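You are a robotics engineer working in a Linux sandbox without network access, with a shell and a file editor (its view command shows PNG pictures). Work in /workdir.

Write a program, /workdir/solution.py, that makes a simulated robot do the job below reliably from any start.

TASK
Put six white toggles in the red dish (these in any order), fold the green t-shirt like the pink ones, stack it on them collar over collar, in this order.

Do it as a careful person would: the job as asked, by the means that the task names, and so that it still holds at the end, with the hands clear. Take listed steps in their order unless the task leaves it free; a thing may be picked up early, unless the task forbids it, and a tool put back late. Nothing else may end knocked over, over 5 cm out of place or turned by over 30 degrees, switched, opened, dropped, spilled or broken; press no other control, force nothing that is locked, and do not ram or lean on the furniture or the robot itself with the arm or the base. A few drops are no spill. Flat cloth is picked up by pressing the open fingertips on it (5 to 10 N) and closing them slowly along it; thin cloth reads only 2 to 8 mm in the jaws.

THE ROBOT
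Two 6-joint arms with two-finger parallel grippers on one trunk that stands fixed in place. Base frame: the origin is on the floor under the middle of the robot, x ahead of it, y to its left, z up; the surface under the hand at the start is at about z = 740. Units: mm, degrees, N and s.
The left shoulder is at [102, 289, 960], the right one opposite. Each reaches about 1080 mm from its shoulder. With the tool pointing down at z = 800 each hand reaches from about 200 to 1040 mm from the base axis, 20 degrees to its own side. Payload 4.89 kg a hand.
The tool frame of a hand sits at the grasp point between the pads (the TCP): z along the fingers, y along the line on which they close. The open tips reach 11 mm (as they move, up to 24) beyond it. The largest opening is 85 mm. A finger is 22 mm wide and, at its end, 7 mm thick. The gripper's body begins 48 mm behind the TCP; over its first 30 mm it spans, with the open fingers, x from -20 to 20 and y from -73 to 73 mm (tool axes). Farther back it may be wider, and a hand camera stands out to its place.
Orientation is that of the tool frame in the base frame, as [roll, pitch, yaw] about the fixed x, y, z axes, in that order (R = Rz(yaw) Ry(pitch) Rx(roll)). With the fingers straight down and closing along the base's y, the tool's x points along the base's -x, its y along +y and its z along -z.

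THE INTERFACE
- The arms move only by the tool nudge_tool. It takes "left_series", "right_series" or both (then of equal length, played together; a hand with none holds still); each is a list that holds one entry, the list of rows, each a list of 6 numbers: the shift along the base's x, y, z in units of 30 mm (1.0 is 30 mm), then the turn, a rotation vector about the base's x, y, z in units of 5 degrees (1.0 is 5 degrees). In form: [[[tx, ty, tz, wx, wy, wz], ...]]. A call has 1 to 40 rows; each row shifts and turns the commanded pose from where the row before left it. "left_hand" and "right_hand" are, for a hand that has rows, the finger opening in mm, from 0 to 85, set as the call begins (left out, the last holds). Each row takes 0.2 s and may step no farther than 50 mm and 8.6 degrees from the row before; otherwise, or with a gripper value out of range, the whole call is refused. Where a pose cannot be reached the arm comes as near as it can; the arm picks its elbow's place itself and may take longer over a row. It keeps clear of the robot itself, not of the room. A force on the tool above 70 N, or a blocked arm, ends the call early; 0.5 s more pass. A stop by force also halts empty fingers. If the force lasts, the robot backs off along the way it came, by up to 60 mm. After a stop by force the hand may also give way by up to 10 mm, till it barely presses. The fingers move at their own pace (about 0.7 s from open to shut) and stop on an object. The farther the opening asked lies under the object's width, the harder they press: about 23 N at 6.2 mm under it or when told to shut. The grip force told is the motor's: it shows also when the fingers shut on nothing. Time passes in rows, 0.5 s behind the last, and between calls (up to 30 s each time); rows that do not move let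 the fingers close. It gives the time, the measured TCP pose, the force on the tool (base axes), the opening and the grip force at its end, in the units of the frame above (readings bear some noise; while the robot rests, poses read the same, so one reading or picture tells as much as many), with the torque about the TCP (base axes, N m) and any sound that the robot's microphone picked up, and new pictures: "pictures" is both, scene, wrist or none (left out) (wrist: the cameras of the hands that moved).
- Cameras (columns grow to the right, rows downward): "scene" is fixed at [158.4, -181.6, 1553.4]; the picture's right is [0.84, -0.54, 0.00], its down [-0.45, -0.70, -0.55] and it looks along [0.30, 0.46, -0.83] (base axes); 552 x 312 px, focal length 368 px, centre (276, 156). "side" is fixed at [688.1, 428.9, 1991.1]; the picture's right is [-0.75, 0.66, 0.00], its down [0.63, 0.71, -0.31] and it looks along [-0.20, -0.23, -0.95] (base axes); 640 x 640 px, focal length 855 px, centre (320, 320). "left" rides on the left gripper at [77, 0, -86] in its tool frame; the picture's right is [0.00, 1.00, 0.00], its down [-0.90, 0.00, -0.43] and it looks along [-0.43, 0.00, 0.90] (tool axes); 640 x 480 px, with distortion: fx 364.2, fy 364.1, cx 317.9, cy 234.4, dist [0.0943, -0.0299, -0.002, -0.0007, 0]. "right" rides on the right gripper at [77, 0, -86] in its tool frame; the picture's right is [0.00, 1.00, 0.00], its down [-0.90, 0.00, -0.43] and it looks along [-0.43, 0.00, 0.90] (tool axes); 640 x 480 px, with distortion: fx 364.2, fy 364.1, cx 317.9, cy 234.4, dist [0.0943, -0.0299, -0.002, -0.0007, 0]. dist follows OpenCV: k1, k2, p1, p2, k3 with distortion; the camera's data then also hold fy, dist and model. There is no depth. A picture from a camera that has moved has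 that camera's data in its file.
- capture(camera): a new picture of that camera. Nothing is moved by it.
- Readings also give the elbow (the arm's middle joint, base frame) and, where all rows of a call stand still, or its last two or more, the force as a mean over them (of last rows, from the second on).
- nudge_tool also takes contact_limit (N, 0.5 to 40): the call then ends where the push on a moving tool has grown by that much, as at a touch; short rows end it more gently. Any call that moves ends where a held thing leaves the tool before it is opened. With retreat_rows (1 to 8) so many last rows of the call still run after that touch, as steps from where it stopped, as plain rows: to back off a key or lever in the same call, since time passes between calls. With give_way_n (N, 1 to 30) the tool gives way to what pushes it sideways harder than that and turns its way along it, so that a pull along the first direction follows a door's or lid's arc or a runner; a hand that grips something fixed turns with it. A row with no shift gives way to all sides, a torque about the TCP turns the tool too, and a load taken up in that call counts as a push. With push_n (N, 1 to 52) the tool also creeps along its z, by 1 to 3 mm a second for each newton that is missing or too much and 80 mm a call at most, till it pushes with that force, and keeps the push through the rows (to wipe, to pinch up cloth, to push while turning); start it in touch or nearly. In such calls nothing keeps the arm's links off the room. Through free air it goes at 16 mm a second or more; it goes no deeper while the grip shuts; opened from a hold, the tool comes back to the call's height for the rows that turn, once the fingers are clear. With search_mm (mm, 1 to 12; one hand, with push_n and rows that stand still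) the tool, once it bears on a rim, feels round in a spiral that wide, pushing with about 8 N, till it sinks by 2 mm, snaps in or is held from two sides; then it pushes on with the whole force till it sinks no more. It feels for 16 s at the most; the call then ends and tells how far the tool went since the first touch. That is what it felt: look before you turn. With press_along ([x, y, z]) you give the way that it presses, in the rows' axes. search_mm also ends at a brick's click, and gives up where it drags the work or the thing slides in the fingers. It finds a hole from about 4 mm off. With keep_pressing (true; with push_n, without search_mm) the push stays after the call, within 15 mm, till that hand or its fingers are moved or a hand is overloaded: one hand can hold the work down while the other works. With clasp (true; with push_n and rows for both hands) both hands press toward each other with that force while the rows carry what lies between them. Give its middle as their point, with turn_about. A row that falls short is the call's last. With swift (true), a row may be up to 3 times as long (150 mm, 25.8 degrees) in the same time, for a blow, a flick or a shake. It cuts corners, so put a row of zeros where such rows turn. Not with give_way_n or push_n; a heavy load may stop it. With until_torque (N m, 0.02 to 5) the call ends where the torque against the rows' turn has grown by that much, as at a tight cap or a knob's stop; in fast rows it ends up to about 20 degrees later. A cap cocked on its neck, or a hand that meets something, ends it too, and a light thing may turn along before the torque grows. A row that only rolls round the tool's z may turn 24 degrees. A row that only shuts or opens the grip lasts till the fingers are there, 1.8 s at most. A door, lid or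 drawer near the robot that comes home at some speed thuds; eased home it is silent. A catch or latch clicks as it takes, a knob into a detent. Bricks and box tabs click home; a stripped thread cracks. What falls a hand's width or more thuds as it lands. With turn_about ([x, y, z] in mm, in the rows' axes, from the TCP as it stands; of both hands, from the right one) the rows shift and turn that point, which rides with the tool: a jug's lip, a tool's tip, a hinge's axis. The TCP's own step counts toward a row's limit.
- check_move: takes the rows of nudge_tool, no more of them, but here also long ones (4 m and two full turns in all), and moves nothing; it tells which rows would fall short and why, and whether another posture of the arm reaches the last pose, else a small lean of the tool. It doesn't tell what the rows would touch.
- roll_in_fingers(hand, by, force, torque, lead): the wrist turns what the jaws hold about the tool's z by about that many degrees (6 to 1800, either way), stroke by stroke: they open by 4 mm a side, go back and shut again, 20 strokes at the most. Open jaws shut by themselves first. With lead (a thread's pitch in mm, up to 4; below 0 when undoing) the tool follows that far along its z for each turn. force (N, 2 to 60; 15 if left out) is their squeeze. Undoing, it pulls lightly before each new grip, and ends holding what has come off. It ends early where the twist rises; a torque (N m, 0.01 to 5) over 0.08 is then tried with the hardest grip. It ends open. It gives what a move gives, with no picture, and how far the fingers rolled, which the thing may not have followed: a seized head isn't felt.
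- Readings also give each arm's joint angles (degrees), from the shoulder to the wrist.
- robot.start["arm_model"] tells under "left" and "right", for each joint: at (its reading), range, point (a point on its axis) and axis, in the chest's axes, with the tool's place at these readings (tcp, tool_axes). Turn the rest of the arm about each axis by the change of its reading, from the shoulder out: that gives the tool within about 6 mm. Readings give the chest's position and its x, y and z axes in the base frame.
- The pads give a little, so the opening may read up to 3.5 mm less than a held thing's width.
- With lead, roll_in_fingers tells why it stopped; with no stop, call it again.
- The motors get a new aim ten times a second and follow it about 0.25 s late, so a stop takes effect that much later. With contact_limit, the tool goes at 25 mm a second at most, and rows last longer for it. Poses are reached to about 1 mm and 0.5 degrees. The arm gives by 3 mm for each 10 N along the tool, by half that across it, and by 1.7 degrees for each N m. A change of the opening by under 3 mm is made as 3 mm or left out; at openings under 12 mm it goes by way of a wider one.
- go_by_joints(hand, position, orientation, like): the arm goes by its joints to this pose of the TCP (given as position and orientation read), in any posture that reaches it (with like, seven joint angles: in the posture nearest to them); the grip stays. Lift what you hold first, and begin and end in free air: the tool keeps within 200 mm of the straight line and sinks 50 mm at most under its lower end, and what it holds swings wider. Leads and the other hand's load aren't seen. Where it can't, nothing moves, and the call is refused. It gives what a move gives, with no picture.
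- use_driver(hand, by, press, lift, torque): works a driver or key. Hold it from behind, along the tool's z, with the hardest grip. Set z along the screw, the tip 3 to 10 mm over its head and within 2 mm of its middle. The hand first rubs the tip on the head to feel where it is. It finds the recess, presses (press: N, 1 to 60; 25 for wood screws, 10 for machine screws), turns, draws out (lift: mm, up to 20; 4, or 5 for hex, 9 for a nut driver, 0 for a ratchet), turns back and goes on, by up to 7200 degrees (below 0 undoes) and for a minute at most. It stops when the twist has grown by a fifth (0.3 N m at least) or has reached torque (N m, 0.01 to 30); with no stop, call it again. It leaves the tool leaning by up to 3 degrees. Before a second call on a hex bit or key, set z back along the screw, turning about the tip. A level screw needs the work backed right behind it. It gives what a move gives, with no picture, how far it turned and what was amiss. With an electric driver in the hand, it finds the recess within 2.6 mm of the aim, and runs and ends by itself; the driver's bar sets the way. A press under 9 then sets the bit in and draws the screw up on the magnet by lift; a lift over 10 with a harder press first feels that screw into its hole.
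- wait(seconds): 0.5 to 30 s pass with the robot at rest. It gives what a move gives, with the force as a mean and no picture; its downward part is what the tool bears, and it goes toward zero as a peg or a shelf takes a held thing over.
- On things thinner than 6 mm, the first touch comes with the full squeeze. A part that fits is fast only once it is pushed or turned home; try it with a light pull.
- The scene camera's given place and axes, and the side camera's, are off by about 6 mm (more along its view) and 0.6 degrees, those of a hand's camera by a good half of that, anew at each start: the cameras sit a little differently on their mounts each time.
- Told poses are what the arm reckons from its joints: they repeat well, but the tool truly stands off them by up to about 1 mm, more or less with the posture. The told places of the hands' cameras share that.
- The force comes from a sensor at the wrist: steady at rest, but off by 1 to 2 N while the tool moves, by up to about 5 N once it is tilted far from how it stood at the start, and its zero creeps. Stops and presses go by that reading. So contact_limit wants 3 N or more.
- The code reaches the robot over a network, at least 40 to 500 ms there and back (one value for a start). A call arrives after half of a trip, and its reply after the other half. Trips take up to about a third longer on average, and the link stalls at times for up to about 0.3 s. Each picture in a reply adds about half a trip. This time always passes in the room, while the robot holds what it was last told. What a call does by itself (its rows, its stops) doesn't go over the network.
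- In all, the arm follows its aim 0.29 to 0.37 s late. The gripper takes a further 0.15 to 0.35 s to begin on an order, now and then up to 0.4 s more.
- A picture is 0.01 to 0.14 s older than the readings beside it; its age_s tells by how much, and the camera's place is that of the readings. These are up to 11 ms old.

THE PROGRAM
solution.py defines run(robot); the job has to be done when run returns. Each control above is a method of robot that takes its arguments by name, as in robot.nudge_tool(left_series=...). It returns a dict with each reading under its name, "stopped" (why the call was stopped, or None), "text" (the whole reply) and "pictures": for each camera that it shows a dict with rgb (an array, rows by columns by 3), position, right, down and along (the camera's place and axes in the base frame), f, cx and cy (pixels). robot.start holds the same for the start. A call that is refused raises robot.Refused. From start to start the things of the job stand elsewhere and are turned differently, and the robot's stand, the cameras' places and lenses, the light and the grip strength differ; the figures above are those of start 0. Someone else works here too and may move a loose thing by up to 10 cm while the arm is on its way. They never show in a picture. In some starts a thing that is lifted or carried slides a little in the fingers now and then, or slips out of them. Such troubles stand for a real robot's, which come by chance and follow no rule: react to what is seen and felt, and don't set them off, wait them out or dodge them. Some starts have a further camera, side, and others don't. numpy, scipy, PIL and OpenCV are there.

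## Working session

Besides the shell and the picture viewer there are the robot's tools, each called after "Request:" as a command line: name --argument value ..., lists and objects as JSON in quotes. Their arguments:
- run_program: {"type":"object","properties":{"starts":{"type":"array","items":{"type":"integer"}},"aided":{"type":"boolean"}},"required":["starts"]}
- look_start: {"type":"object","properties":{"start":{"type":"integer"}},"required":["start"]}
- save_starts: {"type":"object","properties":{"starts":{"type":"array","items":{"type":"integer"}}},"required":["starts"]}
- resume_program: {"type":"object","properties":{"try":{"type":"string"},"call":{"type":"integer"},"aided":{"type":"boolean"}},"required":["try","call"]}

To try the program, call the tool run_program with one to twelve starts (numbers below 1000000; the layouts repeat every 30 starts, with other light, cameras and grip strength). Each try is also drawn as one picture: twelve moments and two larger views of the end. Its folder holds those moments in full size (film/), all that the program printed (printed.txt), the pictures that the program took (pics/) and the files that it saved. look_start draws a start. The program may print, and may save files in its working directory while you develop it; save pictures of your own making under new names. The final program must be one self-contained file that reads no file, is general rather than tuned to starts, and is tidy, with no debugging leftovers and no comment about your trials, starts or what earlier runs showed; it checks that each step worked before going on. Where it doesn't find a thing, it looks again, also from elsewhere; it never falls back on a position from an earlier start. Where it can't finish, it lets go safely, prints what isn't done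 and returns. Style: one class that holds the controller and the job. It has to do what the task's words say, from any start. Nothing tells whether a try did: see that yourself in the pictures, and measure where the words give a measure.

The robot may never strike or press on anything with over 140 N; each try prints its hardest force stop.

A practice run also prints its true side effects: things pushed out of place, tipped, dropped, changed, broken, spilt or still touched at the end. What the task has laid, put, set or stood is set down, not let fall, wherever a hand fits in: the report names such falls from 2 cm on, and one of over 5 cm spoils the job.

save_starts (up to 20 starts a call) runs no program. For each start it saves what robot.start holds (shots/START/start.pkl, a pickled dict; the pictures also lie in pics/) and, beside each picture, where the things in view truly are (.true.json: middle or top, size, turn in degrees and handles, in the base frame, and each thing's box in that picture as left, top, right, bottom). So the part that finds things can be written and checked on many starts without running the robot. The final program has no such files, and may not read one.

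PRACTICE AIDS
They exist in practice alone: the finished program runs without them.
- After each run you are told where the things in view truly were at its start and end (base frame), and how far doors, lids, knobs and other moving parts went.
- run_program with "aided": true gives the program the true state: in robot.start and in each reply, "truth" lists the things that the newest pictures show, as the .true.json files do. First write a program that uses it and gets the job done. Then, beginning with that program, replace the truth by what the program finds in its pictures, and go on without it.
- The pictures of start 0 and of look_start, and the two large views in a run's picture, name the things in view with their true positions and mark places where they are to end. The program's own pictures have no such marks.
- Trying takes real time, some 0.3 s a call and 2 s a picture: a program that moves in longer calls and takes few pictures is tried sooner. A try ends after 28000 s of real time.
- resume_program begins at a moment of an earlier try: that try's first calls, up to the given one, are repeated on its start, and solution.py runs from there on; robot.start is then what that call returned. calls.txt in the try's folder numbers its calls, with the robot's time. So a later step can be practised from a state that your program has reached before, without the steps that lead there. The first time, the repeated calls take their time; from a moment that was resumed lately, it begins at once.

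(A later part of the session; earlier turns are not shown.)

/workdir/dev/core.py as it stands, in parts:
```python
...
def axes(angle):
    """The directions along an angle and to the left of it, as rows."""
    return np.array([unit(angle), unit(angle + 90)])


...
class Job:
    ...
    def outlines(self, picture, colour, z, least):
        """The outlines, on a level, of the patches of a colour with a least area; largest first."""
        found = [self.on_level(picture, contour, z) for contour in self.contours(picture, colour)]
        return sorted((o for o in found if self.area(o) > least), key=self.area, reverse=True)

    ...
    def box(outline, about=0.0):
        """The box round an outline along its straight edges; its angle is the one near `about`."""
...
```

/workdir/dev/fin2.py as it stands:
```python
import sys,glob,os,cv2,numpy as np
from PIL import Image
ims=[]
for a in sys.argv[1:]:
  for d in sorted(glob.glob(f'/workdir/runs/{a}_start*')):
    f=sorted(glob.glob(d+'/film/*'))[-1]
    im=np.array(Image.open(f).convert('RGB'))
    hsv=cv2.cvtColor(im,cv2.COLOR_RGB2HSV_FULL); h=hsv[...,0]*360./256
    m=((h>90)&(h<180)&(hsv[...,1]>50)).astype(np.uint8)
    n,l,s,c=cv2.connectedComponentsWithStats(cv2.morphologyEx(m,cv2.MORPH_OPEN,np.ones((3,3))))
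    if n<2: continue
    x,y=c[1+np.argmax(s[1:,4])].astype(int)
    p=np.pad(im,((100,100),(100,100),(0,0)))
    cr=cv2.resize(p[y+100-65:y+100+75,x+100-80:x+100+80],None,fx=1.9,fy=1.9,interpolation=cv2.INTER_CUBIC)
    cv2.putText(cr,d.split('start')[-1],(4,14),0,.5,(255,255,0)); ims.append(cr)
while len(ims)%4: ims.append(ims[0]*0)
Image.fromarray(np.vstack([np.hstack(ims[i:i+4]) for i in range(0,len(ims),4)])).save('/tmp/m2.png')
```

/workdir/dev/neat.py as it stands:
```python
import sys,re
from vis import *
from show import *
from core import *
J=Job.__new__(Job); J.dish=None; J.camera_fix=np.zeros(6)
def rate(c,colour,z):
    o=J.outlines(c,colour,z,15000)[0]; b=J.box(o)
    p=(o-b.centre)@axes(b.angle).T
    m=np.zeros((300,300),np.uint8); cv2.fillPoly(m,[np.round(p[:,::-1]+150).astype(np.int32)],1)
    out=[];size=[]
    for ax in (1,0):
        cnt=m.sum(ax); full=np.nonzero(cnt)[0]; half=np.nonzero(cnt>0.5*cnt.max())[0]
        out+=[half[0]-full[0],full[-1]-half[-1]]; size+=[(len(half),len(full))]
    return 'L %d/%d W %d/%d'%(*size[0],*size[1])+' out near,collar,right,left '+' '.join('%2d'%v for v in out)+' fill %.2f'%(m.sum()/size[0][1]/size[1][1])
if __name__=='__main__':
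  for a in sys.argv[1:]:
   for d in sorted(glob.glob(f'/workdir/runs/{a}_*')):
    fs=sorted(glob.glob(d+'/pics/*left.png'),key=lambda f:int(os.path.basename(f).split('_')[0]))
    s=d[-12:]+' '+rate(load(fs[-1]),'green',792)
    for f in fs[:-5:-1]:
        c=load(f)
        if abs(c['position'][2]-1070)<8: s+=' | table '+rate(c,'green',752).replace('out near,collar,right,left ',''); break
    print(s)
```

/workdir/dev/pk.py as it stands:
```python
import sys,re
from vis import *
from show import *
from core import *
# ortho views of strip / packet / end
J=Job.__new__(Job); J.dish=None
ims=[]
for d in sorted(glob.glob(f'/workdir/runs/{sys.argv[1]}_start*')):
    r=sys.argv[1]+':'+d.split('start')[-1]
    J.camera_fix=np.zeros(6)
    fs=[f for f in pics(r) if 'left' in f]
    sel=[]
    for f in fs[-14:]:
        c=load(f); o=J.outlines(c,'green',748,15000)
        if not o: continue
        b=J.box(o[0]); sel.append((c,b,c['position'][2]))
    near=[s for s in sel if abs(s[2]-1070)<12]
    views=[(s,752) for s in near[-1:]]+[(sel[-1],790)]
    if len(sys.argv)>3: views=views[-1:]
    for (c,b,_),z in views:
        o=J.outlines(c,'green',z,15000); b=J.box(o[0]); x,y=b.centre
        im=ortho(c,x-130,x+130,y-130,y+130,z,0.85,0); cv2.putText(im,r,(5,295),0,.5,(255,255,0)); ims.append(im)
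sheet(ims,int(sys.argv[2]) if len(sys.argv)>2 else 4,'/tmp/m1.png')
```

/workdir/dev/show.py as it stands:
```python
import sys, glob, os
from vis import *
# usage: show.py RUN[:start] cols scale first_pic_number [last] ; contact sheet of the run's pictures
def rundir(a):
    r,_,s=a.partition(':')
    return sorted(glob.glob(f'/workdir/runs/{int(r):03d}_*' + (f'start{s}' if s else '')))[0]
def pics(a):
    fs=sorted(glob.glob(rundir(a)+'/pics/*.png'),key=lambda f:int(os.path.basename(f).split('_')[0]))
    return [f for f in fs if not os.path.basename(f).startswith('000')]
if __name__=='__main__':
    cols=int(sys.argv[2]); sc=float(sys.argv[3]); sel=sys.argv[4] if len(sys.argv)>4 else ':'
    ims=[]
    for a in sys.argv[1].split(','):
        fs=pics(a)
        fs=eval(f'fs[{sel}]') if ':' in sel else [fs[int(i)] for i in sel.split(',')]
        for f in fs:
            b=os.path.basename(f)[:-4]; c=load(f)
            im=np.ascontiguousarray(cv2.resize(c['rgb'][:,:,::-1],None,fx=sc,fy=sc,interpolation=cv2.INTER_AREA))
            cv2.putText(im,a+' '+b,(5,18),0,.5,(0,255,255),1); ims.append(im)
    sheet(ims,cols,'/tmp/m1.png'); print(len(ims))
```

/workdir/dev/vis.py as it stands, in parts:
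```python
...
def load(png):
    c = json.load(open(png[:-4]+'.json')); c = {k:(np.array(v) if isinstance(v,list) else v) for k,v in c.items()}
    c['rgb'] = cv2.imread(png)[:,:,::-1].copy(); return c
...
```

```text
truly, at the start (base frame, mm): white toggle middle [515.0, 50.0, 752.0], turned -125.0 degrees; red dish middle [867.0, 429.0, 757.0], turned -135.0 degrees; white toggle middle [655.0, 185.0, 752.0], turned -105.0 degrees; white toggle middle [505.0, 187.0, 752.0], turned -71.0 degrees; white toggle middle [585.0, 115.0, 752.0], turned -10.0 degrees; white toggle middle [715.0, 110.0, 752.0], turned -160.0 degrees; white toggle middle [641.0, 36.0, 752.0], turned -58.0 degrees; green t-shirt middle [645.0, 110.0, 742.0], its own corners (two of the hem, then the upper outer ends) [[440.0, -41.0, 742.0], [440.0, 260.0, 743.0], [746.0, 340.0, 743.0], [746.0, -120.0, 743.0]], the middle of its top edge [825.0, 110.0, 742.0], 100% lying open; folded pink t-shirt middle [541.0, 444.0, 770.0], turned -93.0 degrees; folded pink t-shirt middle [535.0, 437.0, 750.0], turned -96.0 degrees; brown mailer left inner wall middle [555.0, -201.0, 741.0], turned to 0.0 degrees (shut 90.0, open 0.0); brown mailer left wall top middle [555.0, -235.0, 741.0], turned to 0.0 degrees (shut 90.0, open 0.0); brown mailer left outer wall middle [555.0, -270.0, 741.0], turned to -0.0 degrees (shut 90.0, open 0.0); brown mailer left front ear middle [468.0, -280.0, 741.0], turned to -0.0 degrees (shut 90.0, open 0.0); brown mailer left back ear middle [642.0, -280.0, 741.0], turned to 0.0 degrees (shut 90.0, open 0.0); brown mailer left lid wing middle [730.0, -290.0, 741.0], turned to 0.0 degrees (shut 90.0, open 0.0)
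truly, at the end (base frame, mm): white toggle middle [817.0, 415.0, 753.0], turned -135.0 degrees; red dish middle [867.0, 429.0, 757.0], turned -135.0 degrees; white toggle middle [919.0, 443.0, 753.0], turned -137.0 degrees; white toggle middle [877.0, 477.0, 753.0], turned -132.0 degrees; white toggle middle [854.0, 378.0, 753.0], turned -132.0 degrees; white toggle middle [886.0, 412.0, 753.0], turned -134.0 degrees; white toggle middle [850.0, 448.0, 753.0], turned -133.0 degrees; green t-shirt middle [536.0, 448.0, 792.0], its own corners (two of the hem, then the upper outer ends) [[614.0, 479.0, 790.0], [614.0, 399.0, 791.0], [570.0, 467.0, 786.0], [564.0, 405.0, 794.0]], the middle of its top edge [630.0, 458.0, 782.0], 29% lying open; folded pink t-shirt middle [541.0, 444.0, 770.0], turned -93.0 degrees; folded pink t-shirt middle [535.0, 437.0, 750.0], turned -96.0 degrees; brown mailer left front ear middle [468.0, -280.0, 741.0], turned to -0.0 degrees (shut 90.0, open 0.0); brown mailer front wall middle [467.0, -390.0, 741.0], turned to 0.0 degrees (shut 90.0, open 0.0); brown mailer left outer wall middle [555.0, -270.0, 741.0], turned to -0.0 degrees (shut 90.0, open 0.0); brown mailer middle [555.0, -390.0, 741.0], turned -90.0 degrees; brown mailer left wall top middle [555.0, -235.0, 741.0], turned to 0.0 degrees (shut 90.0, open 0.0); brown mailer right front ear middle [468.0, -500.0, 741.0], turned to -0.0 degrees (shut 90.0, open 0.0)
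truly, parts that move: brown mailer left inner wall turns from 90 (shut) to 0 (open) degrees: 0 at the start, 0 to 0 on the way, 0 at the end; brown mailer left wall top turns from 90 (shut) to 0 (open) degrees: 0 at the start, 0 to 0 on the way, 0 at the end; brown mailer left outer wall turns from 90 (shut) to 0 (open) degrees: -0 at the start, -0 to -0 on the way, -0 at the end; brown mailer left front ear turns from 90 (shut) to 0 (open) degrees: -0 at the start, -0 to -0 on the way, -0 at the end; brown mailer left back ear turns from 90 (shut) to 0 (open) degrees: 0 at the start, 0 to 0 on the way, 0 at the end; brown mailer left lid wing turns from 90 (shut) to 0 (open) degrees: 0 at the start, 0 to 0 on the way, 0 at the end; brown mailer front wall turns from 90 (shut) to 0 (open) degrees: 0 at the start, 0 to 0 on the way, 0 at the end; brown mailer right front ear turns from 90 (shut) to 0 (open) degrees: -0 at the start, -0 to -0 on the way, -0 at the end

start 420018: the program ran to its end; ended at 309 s after 172 calls; force stops 0; side effects: none; picture: runs/043_start420018/film.png
truly, at the start (base frame, mm): white toggle middle [435.0, 315.0, 752.0], turned -10.0 degrees; red dish middle [746.0, 630.0, 757.0], turned -152.0 degrees; white toggle middle [355.0, 388.0, 752.0], turned -70.0 degrees; white toggle middle [505.0, 385.0, 752.0], turned -105.0 degrees; white toggle middle [565.0, 310.0, 752.0], turned -160.0 degrees; white toggle middle [495.0, 240.0, 752.0], turned -50.0 degrees; white toggle middle [365.0, 250.0, 752.0], turned -125.0 degrees; green t-shirt middle [495.0, 310.0, 742.0], its own corners (two of the hem, then the upper outer ends) [[290.0, 159.0, 742.0], [290.0, 461.0, 743.0], [596.0, 540.0, 743.0], [596.0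, 80.0, 743.0]], the middle of its top edge [675.0, 310.0, 742.0], 100% lying open; folded pink t-shirt middle [416.0, 637.0, 770.0], turned -93.0 degrees; folded pink t-shirt middle [410.0, 630.0, 750.0], turned -96.0 degrees; brown mailer left lid wing middle [580.0, -90.0, 741.0], turned to 0.0 degrees (shut 90.0, open 0.0); brown mailer left back ear middle [492.0, -80.0, 741.0], turned to 0.0 degrees (shut 90.0, open 0.0); brown mailer left inner wall middle [405.0, -1.0, 741.0], turned to 0.0 degrees (shut 90.0, open 0.0); brown mailer left wall top middle [405.0, -35.0, 741.0], turned to 0.0 degrees (shut 90.0, open 0.0); brown mailer left outer wall middle [405.0, -70.0, 741.0], turned to -0.0 degrees (shut 90.0, open 0.0); brown mailer lid middle [579.0, -190.0, 741.0], turned to -0.0 degrees (shut 90.0, open 0.0)
truly, at the end (base frame, mm): white toggle middle [696.0, 630.0, 753.0], turned -149.0 degrees; red dish middle [746.0, 630.0, 757.0], turned -152.0 degrees; white toggle middle [796.0, 628.0, 753.0], turned -154.0 degrees; white toggle middle [721.0, 588.0, 753.0], turned -151.0 degrees; white toggle middle [774.0, 674.0, 753.0], turned -155.0 degrees; white toggle middle [757.0, 610.0, 753.0], turned -152.0 degrees; white toggle middle [735.0, 654.0, 753.0], turned -151.0 degrees; green t-shirt middle [412.0, 631.0, 793.0], its own corners (two of the hem, then the upper outer ends) [[497.0, 665.0, 789.0], [505.0, 594.0, 791.0], [435.0, 649.0, 785.0], [437.0, 597.0, 794.0]], the middle of its top edge [500.0, 635.0, 788.0], 27% lying open; folded pink t-shirt middle [416.0, 637.0, 770.0], turned -93.0 degrees; folded pink t-shirt middle [410.0, 630.0, 750.0], turned -96.0 degrees; brown mailer right wall top middle [405.0, -345.0, 741.0], turned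 to 0.0 degrees (shut 90.0, open 0.0); brown mailer right outer wall middle [405.0, -310.0, 741.0], turned to -0.0 degrees (shut 90.0, open 0.0); brown mailer right inner wall middle [405.0, -379.0, 741.0], turned to 0.0 degrees (shut 90.0, open 0.0); brown mailer right back ear middle [492.0, -300.0, 741.0], turned to 0.0 degrees (shut 90.0, open 0.0); brown mailer right front ear middle [318.0, -300.0, 741.0], turned to -0.0 degrees (shut 90.0, open 0.0); red lock pack middle [455.0, -480.0, 748.0], turned -93.0 degrees
truly, parts that move: brown mailer left lid wing turns from 90 (shut) to 0 (open) degrees: 0 at the start, 0 to 0 on the way, 0 at the end; brown mailer left back ear turns from 90 (shut) to 0 (open) degrees: 0 at the start, 0 to 0 on the way, 0 at the end; brown mailer left inner wall turns from 90 (shut) to 0 (open) degrees: 0 at the start, 0 to 0 on the way, 0 at the end; brown mailer left wall top turns from 90 (shut) to 0 (open) degrees: 0 at the start, 0 to 0 on the way, 0 at the end; brown mailer left outer wall turns from 90 (shut) to 0 (open) degrees: -0 at the start, -0 to -0 on the way, -0 at the end; brown mailer lid turns from 90 (shut) to 0 (open) degrees: -0 at the start, -0 to -0 on the way, -0 at the end; brown mailer back wall turns from 90 (shut) to 0 (open) degrees: -0 at the start, -0 to -0 on the way, -0 at the end; brown mailer right lid wing turns from 90 (shut) to 0 (open) degrees: 0 at the start, 0 to 0 on the way, 0 at the end
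```

```bash
cd /workdir/dev; cat /workdir/runs/043_*/printed.txt | wc -c; python neat.py 043; python pk.py 043 4 x; python fin2.py 043; cat > sz.py <<'E'
from neat import *
for d in sorted(glob.glob(f'/workdir/runs/{sys.argv[1]}_*')):
    fs=sorted(glob.glob(d+'/pics/*left.png'),key=lambda f:int(os.path.basename(f).split('_')[0]))
    p=J.box(J.outlines(load(fs[-3]),'pink',770,15000)[0]); g=J.box(J.outlines(load(fs[-1]),'green',790,15000)[0])
    off=axes(p.angle)@(g.centre-p.centre)
    print(d[-12:],'pile',np.round(p[2:]),'green',np.round(g[2:]),'ang',round(g.angle-p.angle,1),'edges',np.round(abs(off)+abs(np.subtract(g[2:],p[2:]))/2))
E
python sz.py 043
```

```text
0
043_start114 L 183/197 W 182/189 out near,collar,right,left  3 11  2  5 fill 0.91 | table L 185/198 W 177/182  3 10  2  3 fill 0.91
043_start119 L 179/189 W 179/187 out near,collar,right,left  2  8  2  6 fill 0.90 | table L 179/192 W 171/175  3 10  2  2 fill 0.91
_start150016 L 186/201 W 184/187 out near,collar,right,left  3 12  2  1 fill 0.91 | table L 188/201 W 178/184  3 10  2  4 fill 0.91
_start200000 L 181/192 W 181/185 out near,collar,right,left  2  9  1  3 fill 0.92 | table L 182/190 W 176/180  2  6  1  3 fill 0.94
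_start420018 L 180/192 W 178/186 out near,collar,right,left  2 10  1  7 fill 0.89 | table L 180/193 W 169/177  4  9  3  5 fill 0.90
_start500003 L 180/191 W 173/185 out near,collar,right,left  2  9  2 10 fill 0.89 | table L 184/193 W 169/174  2  7  2  3 fill 0.93
_start660012 L 181/191 W 171/179 out near,collar,right,left  1  9  3  5 fill 0.91 | table L 182/191 W 167/171  2  7  2  2 fill 0.93
3_start72008 L 184/194 W 174/184 out near,collar,right,left  1  9  4  6 fill 0.90 | table L 185/193 W 173/181  2  6  5  3 fill 0.91
43_start8010 L 183/197 W 180/183 out near,collar,right,left  2 12  1  2 fill 0.92 | table L 185/199 W 173/179  2 12  3  3 fill 0.90
043_start910 L 178/187 W 174/184 out near,collar,right,left  2  7  2  8 fill 0.90 | table L 179/188 W 170/176  3  6  3  3 fill 0.92
043_start114 pile [191. 176.] green [192. 188.] ang -1.8 edges [3. 8.]
043_start119 pile [186. 170.] green [186. 186.] ang 1.0 edges [1. 9.]
_start150016 pile [189. 174.] green [194. 187.] ang 3.2 edges [ 4. 10.]
_start200000 pile [188. 172.] green [188. 184.] ang 0.8 edges [0. 6.]
_start420018 pile [187. 172.] green [186. 185.] ang 3.8 edges [ 3. 10.]
_start500003 pile [186. 172.] green [188. 184.] ang -1.2 edges [2. 7.]
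_start660012 pile [186. 170.] green [188. 178.] ang 1.8 edges [2. 9.]
3_start72008 pile [188. 173.] green [191. 182.] ang -0.8 edges [4. 9.]
43_start8010 pile [188. 172.] green [193. 182.] ang 0.8 edges [3. 6.]
043_start910 pile [186. 171.] green [184. 182.] ang 1.5 edges [4. 8.]
```

View /tmp/m1.png

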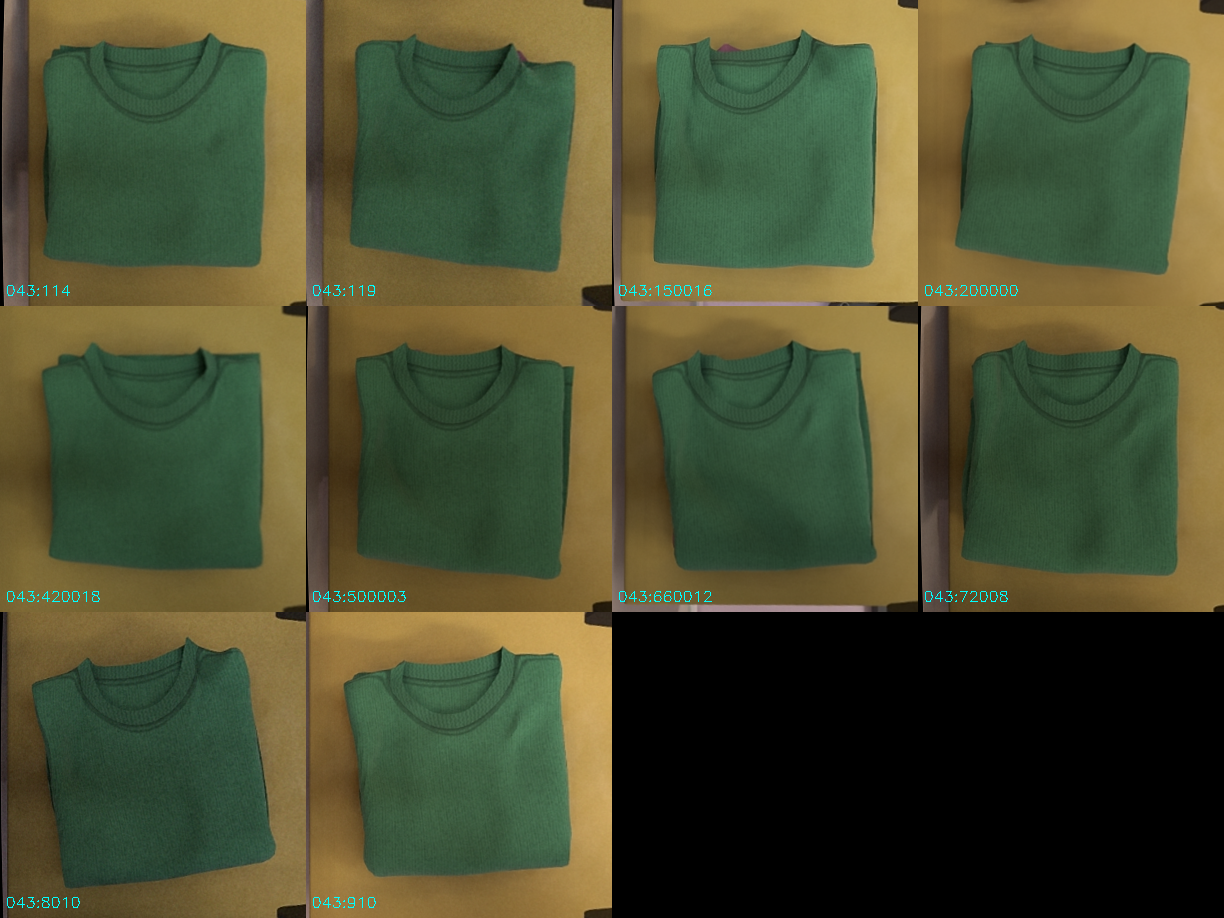

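View /tmp/m2.png

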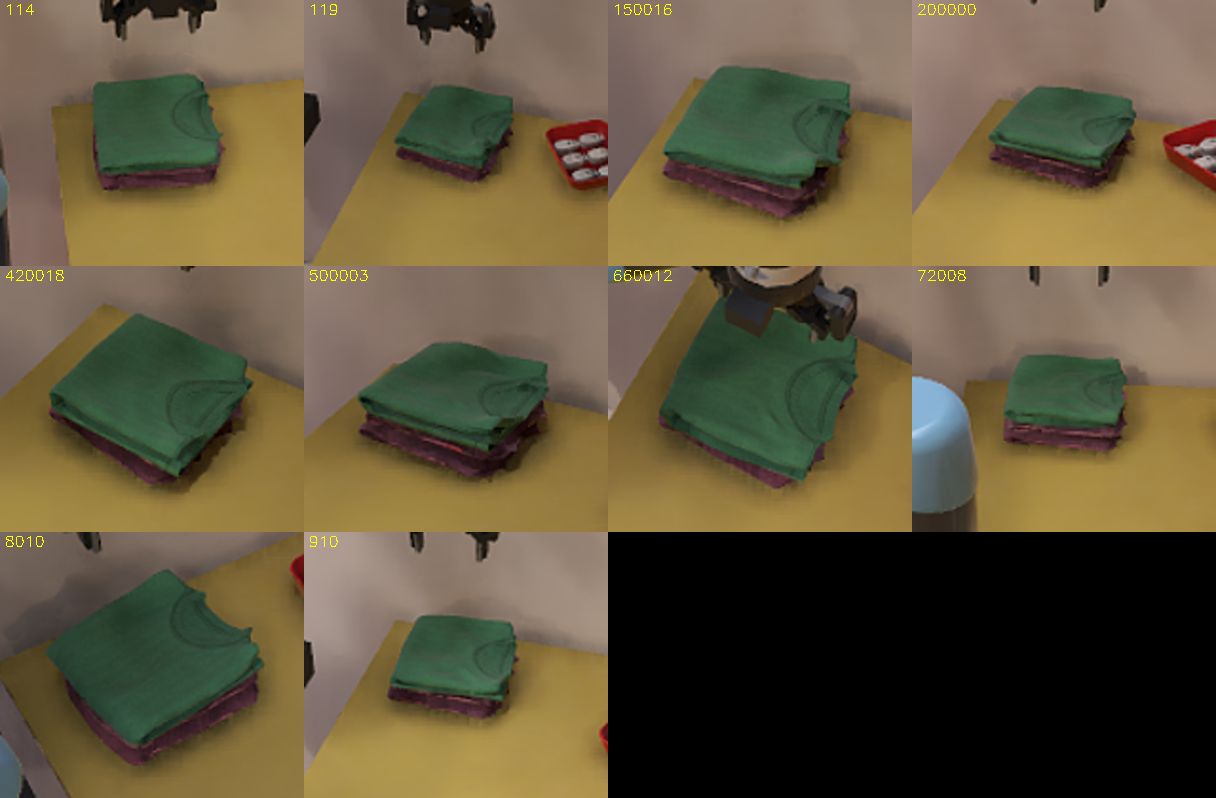

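```bash
cd /workdir/runs; head -c 600 043_start114/calls.txt; echo; sed -n 12,16p 043_start114/calls.txt | cut -c1-260; for d in 043_*; do echo $d calls $(wc -l < $d/calls.txt) checks $(grep -c check_move $d/calls.txt) captures $(grep -c capture $d/calls.txt) slip $(grep -ciE "slip|left the|leaves|lost" $d/calls.txt); done; cd ..; ls runs/043_start114; cmp runs/043_start114/solution.py solution.py && echo same; grep -nE "open\(|import os|truth|pickle|time\.sleep|trial run|start [0-9]" solution.py; grep -n "print(" solution.py; wc -l solution.py
```

```text
1 2.9 s nudge_tool
2 3.1 s capture
3 3.4 s capture
4 7.1 s nudge_tool
5 7.2 s capture
6 10.4 s nudge_tool
7 10.6 s capture
8 13.6 s nudge_tool
9 13.8 s capture
10 17.5 s nudge_tool
11 17.7 s capture
12 21.2 s nudge_tool
13 21.4 s capture
14 22.6 s nudge_tool
15 24.6 s nudge_tool
16 26.2 s nudge_tool
17 29.2 s nudge_tool
18 29.3 s capture
19 32.2 s nudge_tool
20 34.0 s nudge_tool
21 35.2 s nudge_tool
22 40.6 s nudge_tool
23 40.8 s capture
24 44.6 s nudge_tool
25 44.8 s capture
26 49.1 s nudge_tool
27 49.3 s capture
28 50.4 s nudge_tool
29 52.5 s nudge_tool
30 54.0 s nudge_tool
31 59.1 s nudge_t
12 21.2 s nudge_tool
13 21.4 s capture
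14 22.6 s nudge_tool
15 24.6 s nudge_tool
16 26.2 s nudge_tool
043_start114 calls 158 checks 3 captures 44 slip 0
043_start119 calls 160 checks 3 captures 44 slip 0
043_start150016 calls 160 checks 3 captures 44 slip 0
043_start200000 calls 164 checks 7 captures 44 slip 0
043_start420018 calls 172 checks 13 captures 44 slip 0
043_start500003 calls 163 checks 7 captures 44 slip 0
043_start660012 calls 165 checks 9 captures 44 slip 0
043_start72008 calls 159 checks 3 captures 44 slip 0
043_start8010 calls 164 checks 7 captures 44 slip 0
043_start910 calls 165 checks 9 captures 44 slip 0
calls.txt
film
film.png
pics
printed.txt
solution.py
same
562:                    print(f"Not done: only {count} toggles show in the dish, and no other was found.")
752:                print(f"Not done: {', '.join(name for _, name in steps[number:])} ({trouble}).")
758 solution.py
```

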